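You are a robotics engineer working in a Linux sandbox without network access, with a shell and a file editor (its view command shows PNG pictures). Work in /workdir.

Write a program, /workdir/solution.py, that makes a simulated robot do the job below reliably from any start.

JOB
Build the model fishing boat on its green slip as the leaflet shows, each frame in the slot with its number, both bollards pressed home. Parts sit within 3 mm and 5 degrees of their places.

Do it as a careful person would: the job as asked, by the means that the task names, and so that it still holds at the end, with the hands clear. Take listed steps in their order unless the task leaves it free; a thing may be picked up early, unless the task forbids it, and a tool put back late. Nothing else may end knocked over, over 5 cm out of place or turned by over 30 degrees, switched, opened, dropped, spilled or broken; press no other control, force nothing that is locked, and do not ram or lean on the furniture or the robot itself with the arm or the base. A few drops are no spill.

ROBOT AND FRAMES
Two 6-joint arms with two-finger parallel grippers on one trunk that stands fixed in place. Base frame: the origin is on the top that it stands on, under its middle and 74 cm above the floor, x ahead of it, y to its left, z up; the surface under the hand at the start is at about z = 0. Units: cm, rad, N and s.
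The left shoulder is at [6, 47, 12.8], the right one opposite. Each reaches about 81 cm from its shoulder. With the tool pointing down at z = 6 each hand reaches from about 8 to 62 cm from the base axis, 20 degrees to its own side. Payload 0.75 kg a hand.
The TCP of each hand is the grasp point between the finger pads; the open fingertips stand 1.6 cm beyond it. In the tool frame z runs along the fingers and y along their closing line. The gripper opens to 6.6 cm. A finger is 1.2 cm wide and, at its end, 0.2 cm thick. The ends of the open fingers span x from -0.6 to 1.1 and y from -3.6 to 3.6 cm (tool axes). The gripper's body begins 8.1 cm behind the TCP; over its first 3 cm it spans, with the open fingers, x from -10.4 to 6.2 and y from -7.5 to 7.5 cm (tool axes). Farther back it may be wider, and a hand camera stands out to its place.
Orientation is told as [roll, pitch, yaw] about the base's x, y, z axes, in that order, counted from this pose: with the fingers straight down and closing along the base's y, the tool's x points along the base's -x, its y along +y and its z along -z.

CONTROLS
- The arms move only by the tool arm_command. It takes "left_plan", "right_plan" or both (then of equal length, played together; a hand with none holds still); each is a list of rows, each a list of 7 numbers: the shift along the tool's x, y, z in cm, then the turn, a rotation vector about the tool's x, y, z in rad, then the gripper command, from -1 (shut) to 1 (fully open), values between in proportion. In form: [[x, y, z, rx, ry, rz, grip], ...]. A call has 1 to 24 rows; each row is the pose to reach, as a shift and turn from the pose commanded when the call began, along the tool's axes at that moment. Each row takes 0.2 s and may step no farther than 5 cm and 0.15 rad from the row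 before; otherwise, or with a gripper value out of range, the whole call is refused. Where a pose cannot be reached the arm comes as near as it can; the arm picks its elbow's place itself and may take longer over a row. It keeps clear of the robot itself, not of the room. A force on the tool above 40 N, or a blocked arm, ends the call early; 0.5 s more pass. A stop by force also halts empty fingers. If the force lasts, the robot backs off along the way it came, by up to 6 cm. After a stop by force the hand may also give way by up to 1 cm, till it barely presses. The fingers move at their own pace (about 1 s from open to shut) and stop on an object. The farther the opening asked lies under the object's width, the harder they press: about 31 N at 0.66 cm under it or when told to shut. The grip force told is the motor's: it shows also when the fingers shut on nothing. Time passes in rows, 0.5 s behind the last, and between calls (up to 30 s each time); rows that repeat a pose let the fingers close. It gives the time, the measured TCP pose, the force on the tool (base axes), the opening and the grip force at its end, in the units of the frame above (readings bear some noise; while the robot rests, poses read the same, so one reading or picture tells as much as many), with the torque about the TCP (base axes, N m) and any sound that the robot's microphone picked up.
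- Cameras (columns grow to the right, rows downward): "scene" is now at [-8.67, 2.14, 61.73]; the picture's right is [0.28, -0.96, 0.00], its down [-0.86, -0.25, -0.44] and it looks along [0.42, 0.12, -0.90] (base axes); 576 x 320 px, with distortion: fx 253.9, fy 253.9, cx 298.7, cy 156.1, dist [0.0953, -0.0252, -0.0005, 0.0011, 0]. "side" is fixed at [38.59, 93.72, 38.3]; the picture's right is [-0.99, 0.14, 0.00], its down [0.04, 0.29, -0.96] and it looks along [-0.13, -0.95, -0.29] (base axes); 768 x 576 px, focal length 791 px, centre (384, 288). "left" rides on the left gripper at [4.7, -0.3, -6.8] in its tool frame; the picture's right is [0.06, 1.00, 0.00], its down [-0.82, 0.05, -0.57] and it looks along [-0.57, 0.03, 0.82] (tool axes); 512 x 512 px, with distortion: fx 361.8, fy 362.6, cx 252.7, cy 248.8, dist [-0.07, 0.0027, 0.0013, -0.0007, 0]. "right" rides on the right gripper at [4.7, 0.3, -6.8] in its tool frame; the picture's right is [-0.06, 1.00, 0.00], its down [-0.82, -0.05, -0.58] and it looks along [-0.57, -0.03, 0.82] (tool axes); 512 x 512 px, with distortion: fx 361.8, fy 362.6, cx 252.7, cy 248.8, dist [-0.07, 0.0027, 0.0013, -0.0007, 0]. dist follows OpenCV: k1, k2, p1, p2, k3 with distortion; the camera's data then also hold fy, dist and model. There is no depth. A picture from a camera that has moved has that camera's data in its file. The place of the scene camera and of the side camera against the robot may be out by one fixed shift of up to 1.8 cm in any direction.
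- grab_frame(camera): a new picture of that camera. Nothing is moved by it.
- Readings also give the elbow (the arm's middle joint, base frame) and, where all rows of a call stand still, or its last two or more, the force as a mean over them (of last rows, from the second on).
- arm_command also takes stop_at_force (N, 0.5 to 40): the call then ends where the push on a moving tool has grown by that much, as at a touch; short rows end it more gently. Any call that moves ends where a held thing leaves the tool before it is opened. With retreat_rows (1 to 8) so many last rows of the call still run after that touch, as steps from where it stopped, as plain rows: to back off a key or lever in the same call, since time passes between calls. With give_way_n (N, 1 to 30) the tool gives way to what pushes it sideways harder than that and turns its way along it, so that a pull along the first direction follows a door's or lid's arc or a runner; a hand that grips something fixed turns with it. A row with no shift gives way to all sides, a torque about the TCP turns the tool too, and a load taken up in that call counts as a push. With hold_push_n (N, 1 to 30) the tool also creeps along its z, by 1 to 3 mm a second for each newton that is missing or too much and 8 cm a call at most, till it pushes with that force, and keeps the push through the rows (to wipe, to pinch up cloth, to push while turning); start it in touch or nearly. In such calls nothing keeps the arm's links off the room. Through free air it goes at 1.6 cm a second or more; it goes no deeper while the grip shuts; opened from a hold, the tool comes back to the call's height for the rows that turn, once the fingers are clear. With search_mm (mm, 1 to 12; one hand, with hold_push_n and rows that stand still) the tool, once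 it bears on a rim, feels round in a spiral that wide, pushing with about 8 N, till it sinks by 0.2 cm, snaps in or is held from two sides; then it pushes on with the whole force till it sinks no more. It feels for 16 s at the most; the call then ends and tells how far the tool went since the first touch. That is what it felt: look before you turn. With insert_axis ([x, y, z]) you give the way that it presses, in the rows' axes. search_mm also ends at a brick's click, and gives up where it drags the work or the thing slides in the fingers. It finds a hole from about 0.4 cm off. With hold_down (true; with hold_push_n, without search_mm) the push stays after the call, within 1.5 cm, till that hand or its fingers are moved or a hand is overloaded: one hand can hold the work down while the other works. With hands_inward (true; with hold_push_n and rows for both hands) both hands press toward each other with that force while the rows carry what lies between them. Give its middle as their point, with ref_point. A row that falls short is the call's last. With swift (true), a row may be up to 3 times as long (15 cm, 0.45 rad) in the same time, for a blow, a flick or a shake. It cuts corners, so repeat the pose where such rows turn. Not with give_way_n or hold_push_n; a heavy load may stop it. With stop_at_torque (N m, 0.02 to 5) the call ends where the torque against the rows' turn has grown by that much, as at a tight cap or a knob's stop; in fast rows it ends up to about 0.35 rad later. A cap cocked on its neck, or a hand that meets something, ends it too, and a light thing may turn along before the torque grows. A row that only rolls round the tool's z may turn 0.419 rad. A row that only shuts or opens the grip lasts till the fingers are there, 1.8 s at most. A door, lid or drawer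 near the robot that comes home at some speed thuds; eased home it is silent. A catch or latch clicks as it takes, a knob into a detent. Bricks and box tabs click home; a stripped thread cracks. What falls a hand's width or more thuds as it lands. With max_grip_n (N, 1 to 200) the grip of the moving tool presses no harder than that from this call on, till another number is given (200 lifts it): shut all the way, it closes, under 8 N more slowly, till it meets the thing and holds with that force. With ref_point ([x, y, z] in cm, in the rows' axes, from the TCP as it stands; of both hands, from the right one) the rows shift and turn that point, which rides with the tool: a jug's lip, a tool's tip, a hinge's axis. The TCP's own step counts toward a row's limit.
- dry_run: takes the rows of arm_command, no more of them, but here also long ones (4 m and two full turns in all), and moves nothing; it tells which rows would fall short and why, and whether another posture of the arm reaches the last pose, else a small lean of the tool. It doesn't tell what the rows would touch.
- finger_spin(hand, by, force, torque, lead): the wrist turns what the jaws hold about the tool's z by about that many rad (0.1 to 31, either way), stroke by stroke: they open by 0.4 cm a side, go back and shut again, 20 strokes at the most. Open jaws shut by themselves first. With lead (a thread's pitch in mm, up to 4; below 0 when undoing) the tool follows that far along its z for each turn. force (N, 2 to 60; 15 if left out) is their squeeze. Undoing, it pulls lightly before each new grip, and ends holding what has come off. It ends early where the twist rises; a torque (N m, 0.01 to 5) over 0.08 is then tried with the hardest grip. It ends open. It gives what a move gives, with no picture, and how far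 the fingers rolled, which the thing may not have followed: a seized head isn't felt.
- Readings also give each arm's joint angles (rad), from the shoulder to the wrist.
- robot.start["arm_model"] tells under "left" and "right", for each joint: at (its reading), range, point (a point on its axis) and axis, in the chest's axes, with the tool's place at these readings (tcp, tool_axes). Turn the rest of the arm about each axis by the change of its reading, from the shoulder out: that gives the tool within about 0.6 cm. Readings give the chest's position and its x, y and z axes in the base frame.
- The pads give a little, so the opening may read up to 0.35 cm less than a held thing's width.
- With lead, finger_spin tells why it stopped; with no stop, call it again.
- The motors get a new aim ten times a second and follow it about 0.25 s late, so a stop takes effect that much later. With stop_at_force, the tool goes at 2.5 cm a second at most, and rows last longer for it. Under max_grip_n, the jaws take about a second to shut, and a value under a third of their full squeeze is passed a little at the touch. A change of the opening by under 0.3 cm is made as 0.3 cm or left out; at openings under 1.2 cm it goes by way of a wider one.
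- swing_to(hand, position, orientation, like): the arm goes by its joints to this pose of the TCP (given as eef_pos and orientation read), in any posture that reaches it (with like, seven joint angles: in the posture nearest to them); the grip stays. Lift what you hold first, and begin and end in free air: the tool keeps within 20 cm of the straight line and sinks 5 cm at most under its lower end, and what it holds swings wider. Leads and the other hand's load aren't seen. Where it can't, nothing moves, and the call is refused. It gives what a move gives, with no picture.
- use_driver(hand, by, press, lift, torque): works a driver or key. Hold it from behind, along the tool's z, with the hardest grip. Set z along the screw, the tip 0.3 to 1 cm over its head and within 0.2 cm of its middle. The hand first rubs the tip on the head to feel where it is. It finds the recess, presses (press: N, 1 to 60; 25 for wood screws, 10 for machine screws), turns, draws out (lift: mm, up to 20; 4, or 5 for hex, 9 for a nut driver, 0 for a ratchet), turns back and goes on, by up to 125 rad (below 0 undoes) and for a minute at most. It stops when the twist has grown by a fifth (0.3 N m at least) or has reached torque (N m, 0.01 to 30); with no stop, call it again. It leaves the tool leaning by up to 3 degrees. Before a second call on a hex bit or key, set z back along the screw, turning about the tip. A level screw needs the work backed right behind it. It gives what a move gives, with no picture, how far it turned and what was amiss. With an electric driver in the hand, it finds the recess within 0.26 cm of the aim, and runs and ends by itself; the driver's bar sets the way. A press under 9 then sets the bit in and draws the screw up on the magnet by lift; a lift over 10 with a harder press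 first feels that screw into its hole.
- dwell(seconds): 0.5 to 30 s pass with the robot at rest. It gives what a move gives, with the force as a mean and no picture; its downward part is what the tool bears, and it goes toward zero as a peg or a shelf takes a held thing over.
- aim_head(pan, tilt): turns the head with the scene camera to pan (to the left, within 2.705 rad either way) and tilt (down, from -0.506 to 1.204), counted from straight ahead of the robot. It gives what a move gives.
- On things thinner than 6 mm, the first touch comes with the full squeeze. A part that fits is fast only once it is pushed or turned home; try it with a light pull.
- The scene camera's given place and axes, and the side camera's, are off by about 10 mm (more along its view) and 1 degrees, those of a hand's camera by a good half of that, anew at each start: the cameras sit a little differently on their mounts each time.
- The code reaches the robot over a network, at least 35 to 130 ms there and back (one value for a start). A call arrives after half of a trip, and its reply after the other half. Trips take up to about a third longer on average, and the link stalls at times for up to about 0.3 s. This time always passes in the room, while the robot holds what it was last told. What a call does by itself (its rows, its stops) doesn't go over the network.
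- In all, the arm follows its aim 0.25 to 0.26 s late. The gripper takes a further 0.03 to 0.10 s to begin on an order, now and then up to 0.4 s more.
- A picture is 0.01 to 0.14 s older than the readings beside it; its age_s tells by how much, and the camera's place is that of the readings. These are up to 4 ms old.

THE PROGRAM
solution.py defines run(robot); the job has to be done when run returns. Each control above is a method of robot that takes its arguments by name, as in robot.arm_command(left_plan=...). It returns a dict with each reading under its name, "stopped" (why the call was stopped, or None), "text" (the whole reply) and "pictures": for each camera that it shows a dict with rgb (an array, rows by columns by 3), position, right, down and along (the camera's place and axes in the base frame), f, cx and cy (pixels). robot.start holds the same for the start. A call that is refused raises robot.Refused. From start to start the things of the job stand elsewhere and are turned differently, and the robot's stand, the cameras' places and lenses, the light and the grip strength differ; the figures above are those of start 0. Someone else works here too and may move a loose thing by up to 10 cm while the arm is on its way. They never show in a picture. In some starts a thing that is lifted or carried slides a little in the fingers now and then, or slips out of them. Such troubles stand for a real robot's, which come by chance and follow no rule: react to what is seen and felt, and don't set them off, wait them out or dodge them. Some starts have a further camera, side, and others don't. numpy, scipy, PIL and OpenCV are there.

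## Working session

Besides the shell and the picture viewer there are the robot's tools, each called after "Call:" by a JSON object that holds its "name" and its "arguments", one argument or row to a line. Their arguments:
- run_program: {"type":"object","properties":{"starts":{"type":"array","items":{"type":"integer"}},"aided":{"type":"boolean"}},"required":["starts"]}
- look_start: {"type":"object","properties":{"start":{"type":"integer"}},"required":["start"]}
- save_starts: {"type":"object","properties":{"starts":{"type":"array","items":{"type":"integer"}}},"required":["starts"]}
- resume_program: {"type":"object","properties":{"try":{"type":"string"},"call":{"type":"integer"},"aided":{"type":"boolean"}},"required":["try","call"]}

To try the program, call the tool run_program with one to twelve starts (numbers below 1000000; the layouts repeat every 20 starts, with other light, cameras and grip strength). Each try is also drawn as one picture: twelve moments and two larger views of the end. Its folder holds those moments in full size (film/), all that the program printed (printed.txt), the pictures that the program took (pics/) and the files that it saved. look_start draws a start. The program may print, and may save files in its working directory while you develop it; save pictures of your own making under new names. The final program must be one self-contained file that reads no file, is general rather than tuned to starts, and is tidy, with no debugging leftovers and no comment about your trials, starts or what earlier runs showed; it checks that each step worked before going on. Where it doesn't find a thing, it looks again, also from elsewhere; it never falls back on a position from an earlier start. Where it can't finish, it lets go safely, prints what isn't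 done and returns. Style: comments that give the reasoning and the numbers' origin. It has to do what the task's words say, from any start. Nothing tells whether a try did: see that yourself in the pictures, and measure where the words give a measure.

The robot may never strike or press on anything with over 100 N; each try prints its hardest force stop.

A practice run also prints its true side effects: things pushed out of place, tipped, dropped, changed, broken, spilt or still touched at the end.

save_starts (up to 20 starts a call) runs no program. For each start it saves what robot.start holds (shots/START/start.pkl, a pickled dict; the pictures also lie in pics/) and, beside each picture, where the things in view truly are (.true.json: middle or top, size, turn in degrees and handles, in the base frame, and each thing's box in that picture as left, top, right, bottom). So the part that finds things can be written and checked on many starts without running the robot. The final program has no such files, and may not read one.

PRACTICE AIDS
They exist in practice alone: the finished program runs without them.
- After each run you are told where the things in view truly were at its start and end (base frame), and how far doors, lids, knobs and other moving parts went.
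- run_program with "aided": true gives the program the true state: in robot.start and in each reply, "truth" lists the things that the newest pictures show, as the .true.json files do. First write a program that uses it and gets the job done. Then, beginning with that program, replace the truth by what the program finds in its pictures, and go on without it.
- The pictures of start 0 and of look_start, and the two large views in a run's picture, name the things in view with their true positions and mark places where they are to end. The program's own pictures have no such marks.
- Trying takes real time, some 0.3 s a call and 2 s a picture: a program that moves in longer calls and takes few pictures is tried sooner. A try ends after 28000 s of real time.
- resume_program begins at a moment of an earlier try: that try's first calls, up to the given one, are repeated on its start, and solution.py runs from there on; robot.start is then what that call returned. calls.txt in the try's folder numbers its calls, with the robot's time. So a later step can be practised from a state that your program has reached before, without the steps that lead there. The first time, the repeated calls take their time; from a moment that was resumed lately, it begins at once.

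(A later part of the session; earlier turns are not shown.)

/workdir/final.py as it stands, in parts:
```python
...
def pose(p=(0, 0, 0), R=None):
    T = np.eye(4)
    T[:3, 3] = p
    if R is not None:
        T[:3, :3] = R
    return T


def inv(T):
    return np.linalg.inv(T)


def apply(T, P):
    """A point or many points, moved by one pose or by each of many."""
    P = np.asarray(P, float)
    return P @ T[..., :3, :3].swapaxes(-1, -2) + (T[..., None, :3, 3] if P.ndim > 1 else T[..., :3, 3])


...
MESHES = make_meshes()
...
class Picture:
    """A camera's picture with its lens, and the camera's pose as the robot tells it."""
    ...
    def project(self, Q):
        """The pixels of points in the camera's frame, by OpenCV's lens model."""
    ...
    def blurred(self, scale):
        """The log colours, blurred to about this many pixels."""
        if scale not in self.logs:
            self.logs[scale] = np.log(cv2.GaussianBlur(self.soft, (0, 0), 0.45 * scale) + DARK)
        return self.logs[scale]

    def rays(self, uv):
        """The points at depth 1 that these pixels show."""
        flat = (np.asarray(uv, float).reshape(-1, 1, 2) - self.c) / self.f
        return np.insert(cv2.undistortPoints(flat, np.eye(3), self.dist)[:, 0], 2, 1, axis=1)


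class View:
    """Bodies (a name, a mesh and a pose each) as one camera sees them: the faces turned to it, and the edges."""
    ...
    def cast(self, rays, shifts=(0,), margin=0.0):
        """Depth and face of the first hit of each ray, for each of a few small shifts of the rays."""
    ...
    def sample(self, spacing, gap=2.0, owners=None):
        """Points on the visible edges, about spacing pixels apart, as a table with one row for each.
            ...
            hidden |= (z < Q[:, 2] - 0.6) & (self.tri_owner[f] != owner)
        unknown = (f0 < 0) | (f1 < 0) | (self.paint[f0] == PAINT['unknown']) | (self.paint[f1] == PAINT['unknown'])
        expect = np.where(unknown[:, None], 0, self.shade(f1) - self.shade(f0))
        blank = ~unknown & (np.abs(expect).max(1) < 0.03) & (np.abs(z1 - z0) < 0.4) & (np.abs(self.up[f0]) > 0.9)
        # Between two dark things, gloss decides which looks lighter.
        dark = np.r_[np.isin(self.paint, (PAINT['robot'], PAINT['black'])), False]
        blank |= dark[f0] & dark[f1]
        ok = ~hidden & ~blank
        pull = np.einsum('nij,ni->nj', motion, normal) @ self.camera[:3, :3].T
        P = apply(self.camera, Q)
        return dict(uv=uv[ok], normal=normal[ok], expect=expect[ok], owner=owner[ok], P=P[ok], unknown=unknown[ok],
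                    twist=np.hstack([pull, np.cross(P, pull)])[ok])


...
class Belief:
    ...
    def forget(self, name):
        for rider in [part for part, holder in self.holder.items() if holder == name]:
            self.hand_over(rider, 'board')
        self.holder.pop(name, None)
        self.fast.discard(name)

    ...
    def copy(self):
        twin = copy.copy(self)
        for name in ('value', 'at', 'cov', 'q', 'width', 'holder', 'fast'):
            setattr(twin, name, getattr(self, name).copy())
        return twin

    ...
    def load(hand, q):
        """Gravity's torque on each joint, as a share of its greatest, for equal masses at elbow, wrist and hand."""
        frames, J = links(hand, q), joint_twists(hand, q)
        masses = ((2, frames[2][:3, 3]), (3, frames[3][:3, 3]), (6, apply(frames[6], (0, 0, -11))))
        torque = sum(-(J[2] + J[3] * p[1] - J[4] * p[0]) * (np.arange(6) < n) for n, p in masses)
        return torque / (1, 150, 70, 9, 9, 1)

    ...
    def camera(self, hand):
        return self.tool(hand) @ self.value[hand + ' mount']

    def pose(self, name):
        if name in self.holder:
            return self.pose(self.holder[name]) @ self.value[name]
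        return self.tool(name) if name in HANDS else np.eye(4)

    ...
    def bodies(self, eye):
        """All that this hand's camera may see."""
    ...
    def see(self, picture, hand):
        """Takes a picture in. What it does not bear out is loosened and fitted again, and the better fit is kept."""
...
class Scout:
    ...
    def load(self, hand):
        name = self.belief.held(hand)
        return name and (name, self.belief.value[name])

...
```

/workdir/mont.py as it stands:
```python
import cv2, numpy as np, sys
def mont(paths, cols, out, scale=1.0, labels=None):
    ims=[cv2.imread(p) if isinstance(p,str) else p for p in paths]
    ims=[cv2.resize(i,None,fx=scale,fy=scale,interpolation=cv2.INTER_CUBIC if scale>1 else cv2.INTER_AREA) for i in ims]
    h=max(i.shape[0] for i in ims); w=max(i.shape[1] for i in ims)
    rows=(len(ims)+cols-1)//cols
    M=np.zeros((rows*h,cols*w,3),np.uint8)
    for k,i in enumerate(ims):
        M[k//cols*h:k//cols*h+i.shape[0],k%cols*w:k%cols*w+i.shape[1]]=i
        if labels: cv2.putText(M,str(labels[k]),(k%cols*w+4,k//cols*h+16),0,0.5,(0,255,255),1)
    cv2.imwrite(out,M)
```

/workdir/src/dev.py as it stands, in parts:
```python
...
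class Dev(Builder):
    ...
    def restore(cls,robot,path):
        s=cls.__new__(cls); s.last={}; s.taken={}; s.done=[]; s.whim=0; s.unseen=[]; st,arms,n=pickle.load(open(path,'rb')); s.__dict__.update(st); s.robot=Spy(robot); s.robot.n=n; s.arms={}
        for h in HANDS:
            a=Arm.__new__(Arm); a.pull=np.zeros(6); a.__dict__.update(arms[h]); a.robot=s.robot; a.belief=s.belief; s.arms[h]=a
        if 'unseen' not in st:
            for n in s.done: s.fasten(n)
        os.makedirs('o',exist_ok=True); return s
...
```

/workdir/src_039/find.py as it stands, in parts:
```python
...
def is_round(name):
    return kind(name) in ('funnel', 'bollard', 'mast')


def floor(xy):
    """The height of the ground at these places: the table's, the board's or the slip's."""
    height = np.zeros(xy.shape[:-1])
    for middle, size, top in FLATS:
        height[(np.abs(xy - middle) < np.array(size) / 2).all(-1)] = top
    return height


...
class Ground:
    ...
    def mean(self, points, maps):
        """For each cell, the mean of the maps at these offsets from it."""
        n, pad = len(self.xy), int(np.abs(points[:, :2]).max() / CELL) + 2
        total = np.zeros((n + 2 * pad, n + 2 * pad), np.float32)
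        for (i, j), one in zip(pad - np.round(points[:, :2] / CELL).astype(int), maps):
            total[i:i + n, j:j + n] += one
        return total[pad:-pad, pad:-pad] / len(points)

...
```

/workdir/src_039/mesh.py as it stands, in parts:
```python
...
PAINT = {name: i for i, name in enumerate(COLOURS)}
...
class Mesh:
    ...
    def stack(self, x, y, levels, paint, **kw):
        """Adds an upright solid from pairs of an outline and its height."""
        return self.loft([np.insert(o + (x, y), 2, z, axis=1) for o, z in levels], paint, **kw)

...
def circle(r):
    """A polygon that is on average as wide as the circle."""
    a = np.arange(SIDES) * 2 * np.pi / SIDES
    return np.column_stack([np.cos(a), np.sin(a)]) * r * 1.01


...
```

View /workdir/v/a.png

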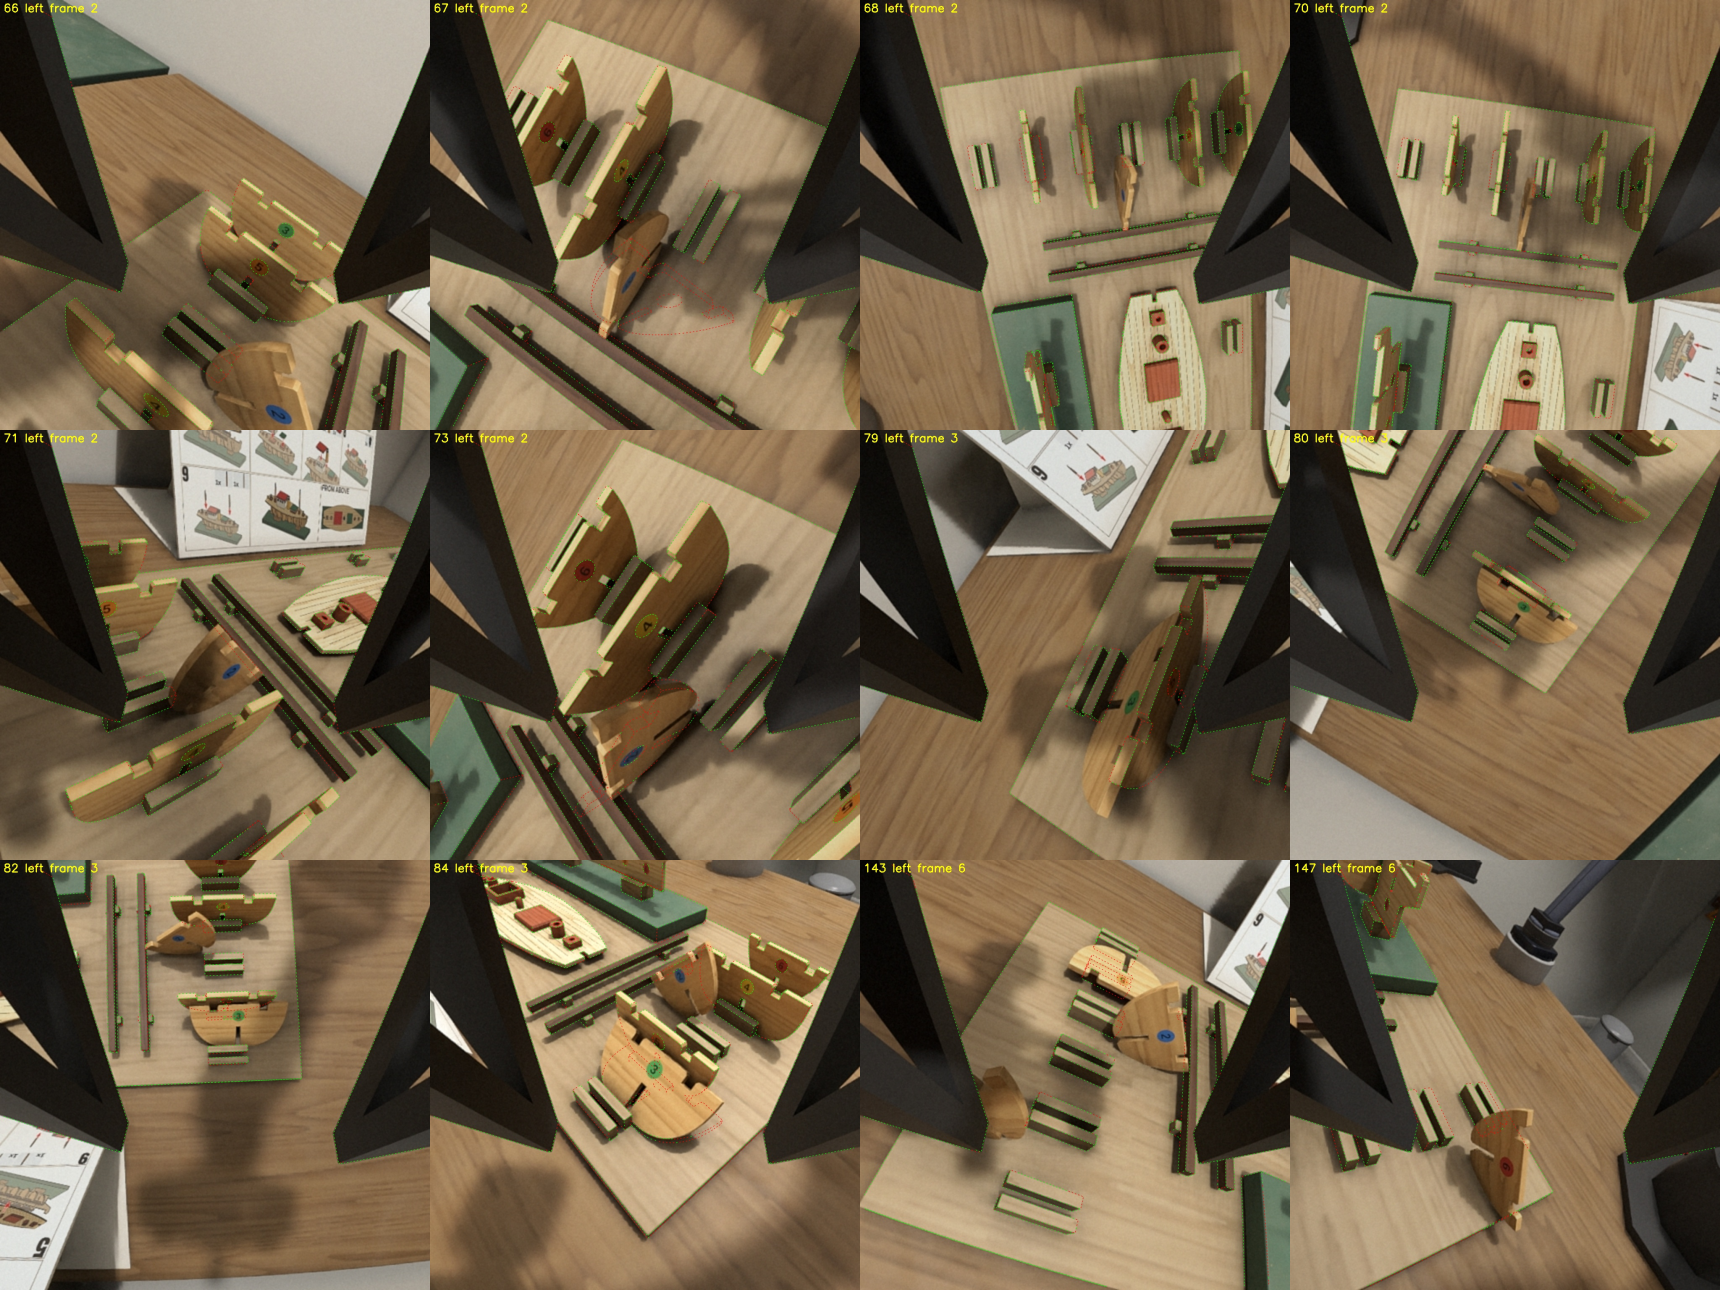

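```bash
cd /workdir && sed -n 1,60p src/mesh.py; grep -n "def cloud" -A22 src/mesh.py; sed -n 44,88p src/kin.py; python - <<'E'
import pickle
for f in ('runs/041_start147/o/070.tru','runs/041_start147/o/082.tru','runs/041_start147/o/147.tru','runs/041_start157/o/027.tru'):
    t=pickle.load(open(f,'rb'))
    for x in t:
        if any(k in str(x) for k in ('blue','green','red dot','keel')): print(f[-12:],str(x)[:260])
E
```

```text
from functools import lru_cache
import numpy as np
from kin import *

# ---- Shapes ----

# Each paint as a hand's camera shows it on a level face in ordinary light (red, green, blue).
COLOURS = dict(table=(148, 116, 80), board=(200, 170, 125), ply=(225, 182, 118), deck=(250, 225, 168),
               redwood=(200, 108, 72), slip=(128, 148, 120), block=(245, 195, 135), walnut=(110, 76, 56),
               white=(248, 235, 213), glass=(56, 56, 54), roof=(209, 76, 63), hatch=(88, 125, 96),
               ochre=(205, 146, 46), black=(62, 59, 55), spar=(190, 135, 80), robot=(30, 27, 25), unknown=(0, 0, 0),
               **{'dot 1': (135, 65, 140), 'dot 2': (55, 105, 175), 'dot 3': (65, 140, 60), 'dot 4': (225, 190, 40),
                  'dot 5': (235, 120, 30), 'dot 6': (200, 45, 30)})
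PAINT = {name: i for i, name in enumerate(COLOURS)}
DARK = 12                        # added to colours before they are compared, so that the grain of black counts little
LOG_COLOUR = np.log(np.array(list(COLOURS.values()), float) + DARK)


def area(a, b, c):
    """Twice the signed area of a plane triangle."""
    return (b[0] - a[0]) * (c[1] - a[1]) - (b[1] - a[1]) * (c[0] - a[0])


def ears(poly):
    """Cuts a polygon into triangles, by clipping its shortest ear again and again."""
    left = list(range(len(poly)))
    sense = np.sign(sum(area(poly[0], poly[i], poly[i + 1]) for i in range(1, len(poly) - 1)))
    out = []
    while len(left) > 3:
        best = None
        for k in range(len(left)):
            tri = [left[k - 1], left[k], left[(k + 1) % len(left)]]
            a, b, c = poly[tri]
            if sense * area(a, b, c) <= 1e-7:
                continue
            rest = poly[[i for i in left if i not in tri]].T
            inside = np.min([sense * area(a, b, rest), sense * area(b, c, rest), sense * area(c, a, rest)], 0) > -1e-7
            size = np.linalg.norm(a - c)
            if not inside.any() and (best is None or size < best[0]):
                best = size, k, tri
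        if best is None:
            break
        out.append(best[2])
        del left[best[1]]
    return out + [left[:3]]


class Mesh:
    """Painted triangles: corners V, faces F, normals N and edges E. Faces that are not sure only hide others."""

    def __init__(self):
        self.V, self.F, self.paint, self.sure = np.zeros((0, 3)), [], [], []

    def loft(self, loops, paint, tube=False, sure=True):
        """Adds the solid that spans these loops; its ends are capped, or joined to each other in a tube."""
        loops = np.array(loops, float)
        m, n = loops.shape[:2]
        paints = [paint] * m if isinstance(paint, str) else paint
        F, P = [], []
        for k in range(m if tube else m - 1):
124:def cloud(mesh, spacing):
125-    """Points about this far apart all over a mesh."""
126-    rows = []
127-    for corners in mesh.V[mesh.F]:
128-        k = np.linalg.norm(corners - np.roll(corners, 1, 0), axis=1).argmax()
129-        a, b, c = corners[k - 1], corners[k], corners[k - 2]
130-        base = np.linalg.norm(b - a)
131-        for t in np.linspace(0, 1, int(np.linalg.norm(np.cross(b - a, c - a)) / base / spacing) + 2):
132-            s = np.linspace(0, 1, int(base * (1 - t) / spacing) + 2)[:, None]
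133-            rows.append((a + (b - a) * s) * (1 - t) + c * t)
134-    P = np.concatenate(rows)
135-    return P[np.unique(np.round(P / spacing), axis=0, return_index=True)[1]]
136-
137-
138-SIDES = 16
139-
140-
141-def circle(r):
142-    """A polygon that is on average as wide as the circle."""
143-    a = np.arange(SIDES) * 2 * np.pi / SIDES
144-    return np.column_stack([np.cos(a), np.sin(a)]) * r * 1.01
145-
146-
def apply(T, P):
    """A point or many points, moved by one pose or by each of many."""
    P = np.asarray(P, float)
    return P @ T[..., :3, :3].swapaxes(-1, -2) + (T[..., None, :3, 3] if P.ndim > 1 else T[..., :3, 3])


def axes(z, y):
    """The rotation with this z axis whose y axis is nearest to y."""
    z = unit(z)
    y = unit(np.asarray(y, float) - z * np.dot(y, z))
    return np.column_stack([np.cross(y, z), y, z])


def nudge(step):
    return pose(step[:3], rot(step[3:]))


def difference(A, B):
    """The shift and turn, in A's axes, that lead from pose A to pose B."""
    D = inv(A) @ B
    return np.r_[D[:3, 3], rotvec(D)]


def adjoint(T):
    """Maps a small shift and turn in T's axes to the same motion about the origin."""
    A = np.zeros((6, 6))
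    A[:3, :3] = A[3:, 3:] = T[:3, :3]
    A[:3, 3:] = skew(T[:3, 3]) @ T[:3, :3]
    return A


# ---- The arms' kinematics ----
# Lengths and joint ranges are those of robot.start["arm_model"]. The upper arm is cranked by CRANK rad.

UPPER_ARM, CRANK, FOREARM, HAND = 30.585, 0.1963, 30.0, 19.98
HANDS = ('left', 'right')
SHOULDER = {'left': np.array([6, 47, 12.82]), 'right': np.array([6, -47, 12.82])}
SENSE = {'left': -1.0, 'right': 1.0}
LOWEST = np.array([-3.05, -1.81, CRANK + 0.15, -3.05, 0.2, -3.05])
HIGHEST = np.array([3.05, 1.22, 3.0, 3.05, 2.15, 3.05])
TIP = np.array([0.29, 0, 1.6])                       # the middle of the fingertips' ends, in the tool's frame
WIDEST = 6.6


def other(hand):
47/o/070.tru {'name': 'boat keel', 'centre': [28.0, -5.1, 7.6], 'size': [34.2, 0.5, 9.0], 'yaw': -90.0, 'tilt': 0, 'foot_top_z': [3.1, 12.1]}
47/o/070.tru {'name': 'red dot frame', 'centre': [30.7, 28.5, 3.5], 'size': [0.5, 8.2, 5.2], 'yaw': 0.0, 'tilt': 0, 'foot_top_z': [0.9, 6.1]}
47/o/070.tru {'name': 'green dot frame', 'centre': [51.5, 28.5, 3.5], 'size': [0.5, 10.2, 5.2], 'yaw': 0.0, 'tilt': 0, 'foot_top_z': [0.9, 6.1]}
47/o/070.tru {'name': 'blue dot frame', 'centre': [39.2, 24.6, 3.8], 'size': [0.5, 8.6, 5.2], 'yaw': 0.0, 'tilt': 45, 'foot_top_z': [-1.1, 8.7]}
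47/o/082.tru {'name': 'boat keel', 'centre': [28.0, -5.1, 7.6], 'size': [34.2, 0.5, 9.0], 'yaw': -90.0, 'tilt': 0, 'foot_top_z': [3.1, 12.1]}
47/o/082.tru {'name': 'red dot frame', 'centre': [30.7, 28.5, 3.5], 'size': [0.5, 8.2, 5.2], 'yaw': 0.0, 'tilt': 0, 'foot_top_z': [0.9, 6.1]}
47/o/082.tru {'name': 'green dot frame', 'centre': [48.4, 29.7, 2.9], 'size': [0.5, 10.2, 5.2], 'yaw': 0.0, 'tilt': 47, 'foot_top_z': [0.9, 4.8]}
47/o/082.tru {'name': 'blue dot frame', 'centre': [39.2, 24.6, 3.8], 'size': [0.5, 8.6, 5.2], 'yaw': 0.0, 'tilt': 45, 'foot_top_z': [-1.1, 8.7]}
47/o/147.tru {'name': 'boat keel', 'centre': [28.0, -5.1, 7.6], 'size': [34.2, 0.5, 9.0], 'yaw': -90.0, 'tilt': 0, 'foot_top_z': [3.1, 12.1]}
47/o/147.tru {'name': 'red dot frame', 'centre': [28.3, 33.6, 3.6], 'size': [0.5, 8.2, 5.2], 'yaw': 0.0, 'tilt': 51, 'foot_top_z': [-1.2, 8.4]}
47/o/147.tru {'name': 'green dot frame', 'centre': [28.0, 1.6, 8.1], 'size': [0.5, 10.2, 5.2], 'yaw': 90.0, 'tilt': 0, 'foot_top_z': [5.5, 10.7]}
47/o/147.tru {'name': 'blue dot frame', 'centre': [39.2, 24.6, 3.8], 'size': [0.5, 8.6, 5.2], 'yaw': 0.0, 'tilt': 47, 'foot_top_z': [-1.1, 8.7]}
57/o/027.tru {'name': 'boat keel', 'centre': [49.4, 4.5, 5.4], 'size': [34.2, 0.5, 9.0], 'yaw': -90.0, 'tilt': 0, 'foot_top_z': [0.9, 9.9]}
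57/o/027.tru {'name': 'red dot frame', 'centre': [30.7, 38.5, 3.5], 'size': [0.5, 8.2, 5.2], 'yaw': 0.0, 'tilt': 0, 'foot_top_z': [0.9, 6.1]}
57/o/027.tru {'name': 'green dot frame', 'centre': [51.5, 38.5, 3.5], 'size': [0.5, 10.2, 5.2], 'yaw': 0.0, 'tilt': 0, 'foot_top_z': [0.9, 6.1]}
57/o/027.tru {'name': 'blue dot frame', 'centre': [41.1, 38.5, 3.5], 'size': [0.5, 8.6, 5.2], 'yaw': 0.0, 'tilt': 0, 'foot_top_z': [0.9, 6.1]}
```

```bash
cd /workdir && sed -n 96,123p src/mesh.py; cat > src/stray.py <<'E'
from find import *

# ---- Finding a part that has been dropped, and may lie in any way ----

BINS = 12                             # edges are sorted into this many directions


class Traces:
    """The edges in a picture that nothing known accounts for, as maps of the distance to them by direction."""

    def __init__(self, belief, picture, hand):
        self.picture, self.camera = picture, belief.camera(hand)
        view = View(picture, self.camera, belief.bodies(hand))
        pixels = np.stack(np.meshgrid(*(np.arange(2, n, 4) for n in picture.size)), -1)
        depth, face = view.cast(picture.rays(pixels))[0]
        self.depth = cv2.erode(np.float32(depth).reshape(pixels.shape[:2]), np.ones((2, 2)))
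        plain = np.uint8((face >= 0) & (view.paint[face] != PAINT['unknown'])).reshape(self.depth.shape)
        dx, dy = (cv2.Sobel(picture.blurred(2), cv2.CV_32F, k, 1 - k) for k in (1, 0))
        # Wood grain steps by less than 0.1 in log colour; the kernel gives about 3.5 times the step.
        edge = cv2.Canny(np.int16(1000 * dx), np.int16(1000 * dy), 250, 500, L2gradient=True) > 0
        edge &= cv2.resize(plain, picture.size.tolist()) > 0
        facing = np.arctan2(2 * (dx * dy).sum(-1), (dx * dx - dy * dy).sum(-1)) / 2
        S = view.sample(1.5)
        known = np.arctan2(S['normal'][:, 1], S['normal'][:, 0])
        self.maps = np.zeros((BINS, *edge.shape), np.float32)
        for k, angle in enumerate(np.arange(BINS) * np.pi / BINS):
            old = np.zeros(edge.shape, np.uint8)
            u, v = S['uv'][np.abs(np.sin(known - angle)) < 0.6].round().astype(int).T
            old[v, u] = 1
            new = edge & (np.abs(np.sin(facing - angle)) < 0.25) & (cv2.dilate(old, np.ones((5, 5))) == 0)
            self.maps[k] = cv2.distanceTransform(np.uint8(~new), cv2.DIST_L2, 3)

    def worth(self, edges, T, blur):
        """For each of many poses of a part, how many of its edge points show, to within blur (cm), less those that don't."""
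        points, ways, left, right, sharp = edges
        C = np.float32(inv(self.camera) @ T)
        Q, along = apply(C, points).astype(np.float32), ways @ C[:, :3, :3].swapaxes(1, 2)
        eye = -np.einsum('nij,ni->nj', C[:, :3, :3], C[:, :3, 3])
        a, b = (eye @ N.T > (N * points).sum(1) for N in (left, right))
        uv = self.picture.project(Q)
        shown = ((a != b) | (a & b & sharp)) & (uv > 0).all(-1) & (uv < self.picture.size - 1).all(-1)
        u, v = np.where(shown[..., None], uv, 0).astype(int).transpose(2, 0, 1)
        shown &= self.depth[v // 4, u // 4] > Q[..., 2] - 1
        du, dv = (along[..., k] - Q[..., k] / Q[..., 2] * along[..., 2] for k in (0, 1))
        way = np.round(np.arctan2(du, -dv) * BINS / np.pi).astype(int) % BINS
        miss = self.maps[way, v, u] * Q[..., 2] / (self.picture.f[0] * blur)
        return (shown * np.hypot(du, dv) * (1 / (1 + miss ** 2) - CHANCE)).sum(1)

CHANCE=0.25

def edge_points(mesh, count):
    """Points spread evenly along a mesh's edges: each with the edge's direction, its faces' normals and its sharpness."""
    A, B = mesh.V[mesh.E[:, 0]], mesh.V[mesh.E[:, 1]]
    length = np.linalg.norm(B - A, axis=1) * (np.abs((mesh.N[mesh.E[:, 2]] * mesh.N[mesh.E[:, 3]]).sum(1)) < 0.999)
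    at = (np.arange(count) + 0.5) / count * length.sum()
    k = np.searchsorted(np.cumsum(length), at)
    ways = (B - A)[k] / length[k, None]
    points = B[k] - ways * (np.cumsum(length)[k] - at)[:, None]
    return *map(np.float32, (points, ways, mesh.N[mesh.E[k, 2]], mesh.N[mesh.E[k, 3]])), mesh.sharp[k]


def rummage(name, traces, lost, rng, count=200000):
    """The poses, best first, in which a part that was lost at this pose would account for most of the traces."""
    mesh = MESHES[name]
    edges = edge_points(mesh, 150 if is_round(name) else 70)
    spoke = edges[0] - mesh.centre
    lever = np.sqrt((spoke ** 2).sum(1).mean() - (spoke ** 2).mean(0))

    def shaken(T, shift, turn):
        """The poses, each moved at random by about shift, and turned so that its edges move by about turn (cm)."""
        step = np.tile(np.eye(4), (len(T), 1, 1))
        step[:, :3, :3] = Rot.from_rotvec(rng.standard_normal((len(T), 3)) * np.minimum(turn / lever, 2)).as_matrix()
        step[:, :3, 3] = mesh.centre - step[:, :3, :3] @ mesh.centre
        T = T @ step
        T[:, :3, 3] += rng.standard_normal((len(T), 3)) * shift
        return T

    def low(T):
        return (T[:, 2, :3] @ edges[0].T).min(1) + T[:, 2, 3] - floor(apply(T, mesh.centre)[:, :2])

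    swarm = shaken(np.tile(lost, (count, 1, 1)), 3.5, 3.5)
    swarm[:, 2, 3] += rng.exponential(0.5, count) - low(swarm)
    for blur in (0.6, 0.5, 0.4, 0.3, 0.25, 0.2, 0.15, 0.12, 0.1, 0.1):
        worth = np.concatenate([sum(one.worth(edges, part, blur) for one in traces)
                                for part in np.array_split(swarm, len(swarm) // 2000 + 1)])
        worth -= 10 * (-0.2 - low(swarm)).clip(0)
        order = np.argsort(-worth)[:int(3000 * blur)]
        best, scores = swarm[order], worth[order]
        swarm = np.concatenate([best, shaken(np.repeat(best, 15, axis=0), 0.6 * blur, 0.6 * blur)])
    return best, scores
E
cat > r1.py <<'E'
import sys; sys.path.insert(0,'/workdir/src')
from dev import *
from stray import *
import stray
from mont import mont
CASES=[('041_start147','frame 2',[66,67,71],'trouble3',(11.2,29.6,3.8)),('041_start147','frame 2',[68,70,74],'trouble3',(11.2,29.6,3.8)),('041_start147','frame 3',[79,82,84],'trouble4',(20.4,34.7,2.9)),
 ('041_start147','frame 3',[80,81,83],'trouble4',(20.4,34.7,2.9)),('041_start157','keel',[25,27,28],'trouble1',(21.4,-.5,5.4)),('041_start147','frame 6',[143,144,147],'trouble8',(0.3,38.6,3.6))]
class R: start=None; Refused=Exception
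def load(run,name,k):
    data,hand,b=pickle.load(open(f'runs/{run}/o/{k:03d}.pkl','rb')); b.forget(name); pic=Picture(data); b.see(pic,hand); return b,pic,hand
if __name__=='__main__':
  ims=[]
  for run,name,ks,ck,truth in [CASES[int(i)] for i in sys.argv[1]]:
    lost=Dev.restore(R(),f'runs/{run}/ck_{ck}.pkl').belief.pose(name)
    L=[load(run,name,k) for k in ks]; t=time.process_time(); tr=[Traces(*x) for x in L]
    best,sc=rummage(name,tr,lost,np.random.default_rng(0))
    print(name,ks,'%.0f s'%(time.process_time()-t),sc[0].round(1),apply(best[0],MESHES[name].centre).round(1),best[0][2,:3].round(2),'truth',truth,'lost',apply(lost,MESHES[name].centre).round(1))
    for (b,pic,hand),one in zip(L,tr):
        im=pic.rgb[...,::-1].copy(); im[one.maps.min(0)==0]=(255,255,0)
        S=View(pic,b.camera(hand),[(name,MESHES[name],best[0])]).sample(2)
        for u,v in S['uv'].round().astype(int): cv2.circle(im,(u,v),1,(0,0,255),-1)
        ims.append(im)
  mont(ims,6 if len(ims)>9 else 3,'v/a.png',.58 if len(ims)>9 else .8)
E
grep -n "CHECKPOINT trouble" runs/041_start147/printed.txt | tr '\n' ' '; python r1.py 01234
```

```text
        return self.stack(x, y, [(circle(r), z) for r, z in profile], paint, **kw)

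    def socket(self, x, y, outer, inner, lo, hi, paint):
        inside = 'black' if np.ptp(inner[:, 0]) < 1 and len(inner) > 4 else paint          # a narrow bore is dark
        return self.stack(x, y, [(outer, lo), (outer, hi), (inner, hi), (inner, lo)],
                          [paint, paint, inside, paint], tube=True)

    def done(self):
        """Finds the edges that may show in a picture: two corners and two faces for each."""
        self.F, self.paint, self.sure = np.array(self.F), np.array(self.paint), np.array(self.sure)
        a, b, c = self.V[self.F].transpose(1, 0, 2)
        N = np.cross(b - a, c - a)
        self.N = N / np.linalg.norm(N, axis=1, keepdims=True).clip(1e-9)
        beside = {}
        for f, tri in enumerate(self.F.tolist()):
            for k in range(3):
                beside.setdefault(tuple(sorted((tri[k], tri[k - 1]))), []).append(f)
        E = np.array([list(e) + f for e, f in beside.items() if len(f) == 2 and self.sure[f[0]]], int).reshape(-1, 4)
        flat = (self.N[E[:, 2]] * self.N[E[:, 3]]).sum(1)
        repainted = self.paint[E[:, 2]] != self.paint[E[:, 3]]
        keep = (flat < 0.9999) | repainted
        self.E, self.sharp = E[keep], ((flat < 0.6) | repainted)[keep]
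        self.centre = (self.V.min(0) + self.V.max(0)) / 2
        self.radius = np.linalg.norm(self.V - self.centre, axis=1).max()
        return self


@lru_cache(maxsize=None)
109:CHECKPOINT trouble1 call 64 163:CHECKPOINT trouble2 call 136 224:CHECKPOINT trouble3 call 222 293:CHECKPOINT trouble4 call 268 348:CHECKPOINT trouble5 call 309 406:CHECKPOINT trouble6 call 379 420:CHECKPOINT trouble7 call 405 488:CHECKPOINT trouble8 call 489 584:CHECKPOINT trouble9 call 578 688:CHECKPOINT trouble10 call 720 721:CHECKPOINT trouble11 call 779 frame 2 [66, 67, 71] 8 s 36.6 [11.2 29.7  3.9] [-0.72 -0.    0.7 ] truth (11.2, 29.6, 3.8) lost [11.1 31.9 11.1]
frame 2 [68, 70, 74] 8 s 30.7 [11.2 29.8  3.8] [-0.7  -0.    0.71] truth (11.2, 29.6, 3.8) lost [11.1 31.9 11.1]
frame 3 [79, 82, 84] 8 s 35.4 [20.4 34.7  2.9] [-0.02  0.75  0.67] truth (20.4, 34.7, 2.9) lost [22.1 34.6 10.4]
frame 3 [80, 81, 83] 8 s 25.2 [20.4 34.6  2.9] [ 0.01 -0.76  0.65] truth (20.4, 34.7, 2.9) lost [22.1 34.6 10.4]
keel [25, 27, 28] 8 s 21.5 [21.4 -0.5  5.2] [-0.01  0.01  1.  ] truth (21.4, -0.5, 5.4) lost [21.6 -0.7 11.6]
```

```bash
cd /workdir && ls && wc -l src/*.py && cat build.py && du -sh /workdir
```

```text
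__pycache__
base0.py
batch.py
build.py
clumsy.py
crop.py
dfit.py
dims.json
dshow.py
dv.py
e1.py
ed.py
f1.py
f2.py
ffit.py
final.py
fit.py
full.py
g1.py
g2.py
g3.py
hys.py
k1.py
kfit.py
lg.py
mock.py
mont.py
o
off.py
old
ortho.py
ov.py
pics
pm.py
pr.py
r1.py
runs
s1.py
s2.py
s3.py
sfm.py
sfm2.py
shape.py
shots
show.py
solution.py
src
src_033
src_037
src_038
src_039
st1.py
start0
t1.py
t10.py
t11.py
t2.py
t3.py
t4.py
t5.py
t6.py
t7.py
t8.py
t9.py
tq.py
tr.py
v
w1.py
w2.py
w3.py
w4.py
x1.py
x2.py
zoom.py
   174 src/arm.py
   356 src/belief.py
   107 src/dev.py
   217 src/find.py
   122 src/grasp.py
   644 src/job.py
   148 src/kin.py
   173 src/kit.py
   158 src/mesh.py
   149 src/room.py
   300 src/scout.py
   237 src/sight.py
    90 src/stray.py
  2875 total
"""Joins src/*.py into final.py, without the development output."""
import ast,re
ORDER='kin mesh kit sight belief find room arm grasp scout job'.split()
HEAD='''"""Builds the model fishing boat on its slip.

The arms' readings are off by several degrees, while the joints of the kit leave about 0.3 mm of play. So the program
knows the shape of every part, and fits those shapes to the edges in the hand cameras' pictures; one filter learns
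from that where the parts lie and how the arms err. Each part is then taken by one hand and lowered into its seat
under the eye of the other, and is checked there before the next one is begun.

Units are cm, rad and N. A pose is a 4 x 4 matrix."""
import copy
from contextlib import suppress
from functools import lru_cache

import cv2
import numpy as np
from scipy.linalg import block_diag
from scipy.spatial import cKDTree
from scipy.spatial.distance import cdist
from scipy.spatial.transform import Rotation as Rot
'''
out=[HEAD]
for m in ORDER:
    text=open(f'src/{m}.py').read(); lines=text.split('\n'); drop=set(); tree=ast.parse(text)
    for n in tree.body:
        if isinstance(n,(ast.Import,ast.ImportFrom)) or isinstance(n,ast.FunctionDef) and n.name in('whence','fmt') \
           or isinstance(n,ast.Assign) and getattr(n.targets[0],'id','')=='debug':
            drop|=set(range(n.lineno-1,n.end_lineno))
    for n in ast.walk(tree):
        if isinstance(n,ast.Expr) and isinstance(n.value,ast.Call) and getattr(n.value.func,'id','')=='debug':
            drop|=set(range(n.lineno-1,n.end_lineno))
    body='\n'.join(l for k,l in enumerate(lines) if k not in drop).strip('\n')
    out.append('\n'+re.sub(r'\n{4,}','\n\n\n',body)+'\n')
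text='\n'.join(out); compile(text,'final.py','exec'); open('final.py','w').write(text)
assert not re.search(r'\b(debug|fmt|whence|open)\(',text)
print(text.count('\n'),'lines; too long:',[k+1 for k,l in enumerate(text.split('\n')) if len(l)>120])
# undefined or unused global names
import builtins
t=ast.parse(text); stored={n.id for n in ast.walk(t) if isinstance(n,ast.Name) and not isinstance(n.ctx,ast.Load)}
stored|={n.name for n in ast.walk(t) if isinstance(n,(ast.FunctionDef,ast.ClassDef,ast.ExceptHandler))}|{n.arg for n in ast.walk(t) if isinstance(n,ast.arg)}
stored|={(a.asname or a.name) for n in ast.walk(t) if isinstance(n,(ast.Import,ast.ImportFrom)) for a in n.names}
loaded={n.id for n in ast.walk(t) if isinstance(n,ast.Name) and isinstance(n.ctx,ast.Load)}; attrs={n.attr for n in ast.walk(t) if isinstance(n,ast.Attribute)}
print('undefined',loaded-stored-set(dir(builtins)),'unused',stored-loaded-attrs-{None,'_','run','__init__'})
1.4G	/workdir
```

```bash
cd /workdir && cat src/stray.py && cat r1.py
```

```text
from find import *

# ---- Finding a part that has been dropped, and may lie in any way ----

BINS = 12                             # edges are sorted into this many directions


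class Traces:
    """The edges in a picture that nothing known accounts for, as maps of the distance to them by direction."""

    def __init__(self, belief, picture, hand):
        self.picture, self.camera = picture, belief.camera(hand)
        view = View(picture, self.camera, belief.bodies(hand))
        pixels = np.stack(np.meshgrid(*(np.arange(2, n, 4) for n in picture.size)), -1)
        depth, face = view.cast(picture.rays(pixels))[0]
        self.depth = cv2.erode(np.float32(depth).reshape(pixels.shape[:2]), np.ones((2, 2)))
        plain = np.uint8((face >= 0) & (view.paint[face] != PAINT['unknown'])).reshape(self.depth.shape)
        dx, dy = (cv2.Sobel(picture.blurred(2), cv2.CV_32F, k, 1 - k) for k in (1, 0))
        # Wood grain steps by less than 0.1 in log colour; the kernel gives about 3.5 times the step.
        edge = cv2.Canny(np.int16(1000 * dx), np.int16(1000 * dy), 250, 500, L2gradient=True) > 0
        edge &= cv2.resize(plain, picture.size.tolist()) > 0
        facing = np.arctan2(2 * (dx * dy).sum(-1), (dx * dx - dy * dy).sum(-1)) / 2
        S = view.sample(1.5)
        known = np.arctan2(S['normal'][:, 1], S['normal'][:, 0])
        self.maps = np.zeros((BINS, *edge.shape), np.float32)
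        for k, angle in enumerate(np.arange(BINS) * np.pi / BINS):
            old = np.zeros(edge.shape, np.uint8)
            u, v = S['uv'][np.abs(np.sin(known - angle)) < 0.6].round().astype(int).T
            old[v, u] = 1
            new = edge & (np.abs(np.sin(facing - angle)) < 0.25) & (cv2.dilate(old, np.ones((5, 5))) == 0)
            self.maps[k] = cv2.distanceTransform(np.uint8(~new), cv2.DIST_L2, 3)

    def worth(self, edges, T, blur):
        """For each of many poses of a part, how many of its edge points show, to within blur (cm), less those that don't."""
        points, ways, left, right, sharp = edges
        C = np.float32(inv(self.camera) @ T)
        Q, along = apply(C, points).astype(np.float32), ways @ C[:, :3, :3].swapaxes(1, 2)
        eye = -np.einsum('nij,ni->nj', C[:, :3, :3], C[:, :3, 3])
        a, b = (eye @ N.T > (N * points).sum(1) for N in (left, right))
        uv = self.picture.project(Q)
        shown = ((a != b) | (a & b & sharp)) & (uv > 0).all(-1) & (uv < self.picture.size - 1).all(-1)
        u, v = np.where(shown[..., None], uv, 0).astype(int).transpose(2, 0, 1)
        shown &= self.depth[v // 4, u // 4] > Q[..., 2] - 1
        du, dv = (along[..., k] - Q[..., k] / Q[..., 2] * along[..., 2] for k in (0, 1))
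        way = np.round(np.arctan2(du, -dv) * BINS / np.pi).astype(int) % BINS
        miss = self.maps[way, v, u] * Q[..., 2] / (self.picture.f[0] * blur)
        return (shown * np.hypot(du, dv) * (1 / (1 + miss ** 2) - CHANCE)).sum(1)

CHANCE=0.25

def edge_points(mesh, count):
    """Points spread evenly along a mesh's edges: each with the edge's direction, its faces' normals and its sharpness."""
    A, B = mesh.V[mesh.E[:, 0]], mesh.V[mesh.E[:, 1]]
    length = np.linalg.norm(B - A, axis=1) * (np.abs((mesh.N[mesh.E[:, 2]] * mesh.N[mesh.E[:, 3]]).sum(1)) < 0.999)
    at = (np.arange(count) + 0.5) / count * length.sum()
    k = np.searchsorted(np.cumsum(length), at)
    ways = (B - A)[k] / length[k, None]
    points = B[k] - ways * (np.cumsum(length)[k] - at)[:, None]
    return *map(np.float32, (points, ways, mesh.N[mesh.E[k, 2]], mesh.N[mesh.E[k, 3]])), mesh.sharp[k]


def rummage(name, traces, lost, rng, count=200000):
    """The poses, best first, in which a part that was lost at this pose would account for most of the traces."""
    mesh = MESHES[name]
    edges = edge_points(mesh, 150 if is_round(name) else 70)
    spoke = edges[0] - mesh.centre
    lever = np.sqrt((spoke ** 2).sum(1).mean() - (spoke ** 2).mean(0))

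    def shaken(T, shift, turn):
        """The poses, each moved at random by about shift, and turned so that its edges move by about turn (cm)."""
        step = np.tile(np.eye(4), (len(T), 1, 1))
        step[:, :3, :3] = Rot.from_rotvec(rng.standard_normal((len(T), 3)) * np.minimum(turn / lever, 2)).as_matrix()
        step[:, :3, 3] = mesh.centre - step[:, :3, :3] @ mesh.centre
        T = T @ step
        T[:, :3, 3] += rng.standard_normal((len(T), 3)) * shift
        return T

    def low(T):
        return (T[:, 2, :3] @ edges[0].T).min(1) + T[:, 2, 3] - floor(apply(T, mesh.centre)[:, :2])

    swarm = shaken(np.tile(lost, (count, 1, 1)), 3.5, 3.5)
    swarm[:, 2, 3] += rng.exponential(0.5, count) - low(swarm)
    for blur in (0.6, 0.5, 0.4, 0.3, 0.25, 0.2, 0.15, 0.12, 0.1, 0.1):
        worth = np.concatenate([sum(one.worth(edges, part, blur) for one in traces)
                                for part in np.array_split(swarm, len(swarm) // 2000 + 1)])
        worth -= 10 * (-0.2 - low(swarm)).clip(0)
        order = np.argsort(-worth)[:int(3000 * blur)]
        best, scores = swarm[order], worth[order]
        swarm = np.concatenate([best, shaken(np.repeat(best, 15, axis=0), 0.6 * blur, 0.6 * blur)])
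    return best, scores
import sys; sys.path.insert(0,'/workdir/src')
from dev import *
from stray import *
import stray
from mont import mont
CASES=[('041_start147','frame 2',[66,67,71],'trouble3',(11.2,29.6,3.8)),('041_start147','frame 2',[68,70,74],'trouble3',(11.2,29.6,3.8)),('041_start147','frame 3',[79,82,84],'trouble4',(20.4,34.7,2.9)),
 ('041_start147','frame 3',[80,81,83],'trouble4',(20.4,34.7,2.9)),('041_start157','keel',[25,27,28],'trouble1',(21.4,-.5,5.4)),('041_start147','frame 6',[143,144,147],'trouble8',(0.3,38.6,3.6))]
class R: start=None; Refused=Exception
def load(run,name,k):
    data,hand,b=pickle.load(open(f'runs/{run}/o/{k:03d}.pkl','rb')); b.forget(name); pic=Picture(data); b.see(pic,hand); return b,pic,hand
if __name__=='__main__':
  ims=[]
  for run,name,ks,ck,truth in [CASES[int(i)] for i in sys.argv[1]]:
    lost=Dev.restore(R(),f'runs/{run}/ck_{ck}.pkl').belief.pose(name)
    L=[load(run,name,k) for k in ks]; t=time.process_time(); tr=[Traces(*x) for x in L]
    best,sc=rummage(name,tr,lost,np.random.default_rng(0))
    print(name,ks,'%.0f s'%(time.process_time()-t),sc[0].round(1),apply(best[0],MESHES[name].centre).round(1),best[0][2,:3].round(2),'truth',truth,'lost',apply(lost,MESHES[name].centre).round(1))
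    for (b,pic,hand),one in zip(L,tr):
        im=pic.rgb[...,::-1].copy(); im[one.maps.min(0)==0]=(255,255,0)
        S=View(pic,b.camera(hand),[(name,MESHES[name],best[0])]).sample(2)
        for u,v in S['uv'].round().astype(int): cv2.circle(im,(u,v),1,(0,0,255),-1)
        ims.append(im)
  mont(ims,6 if len(ims)>9 else 3,'v/a.png',.58 if len(ims)>9 else .8)
```

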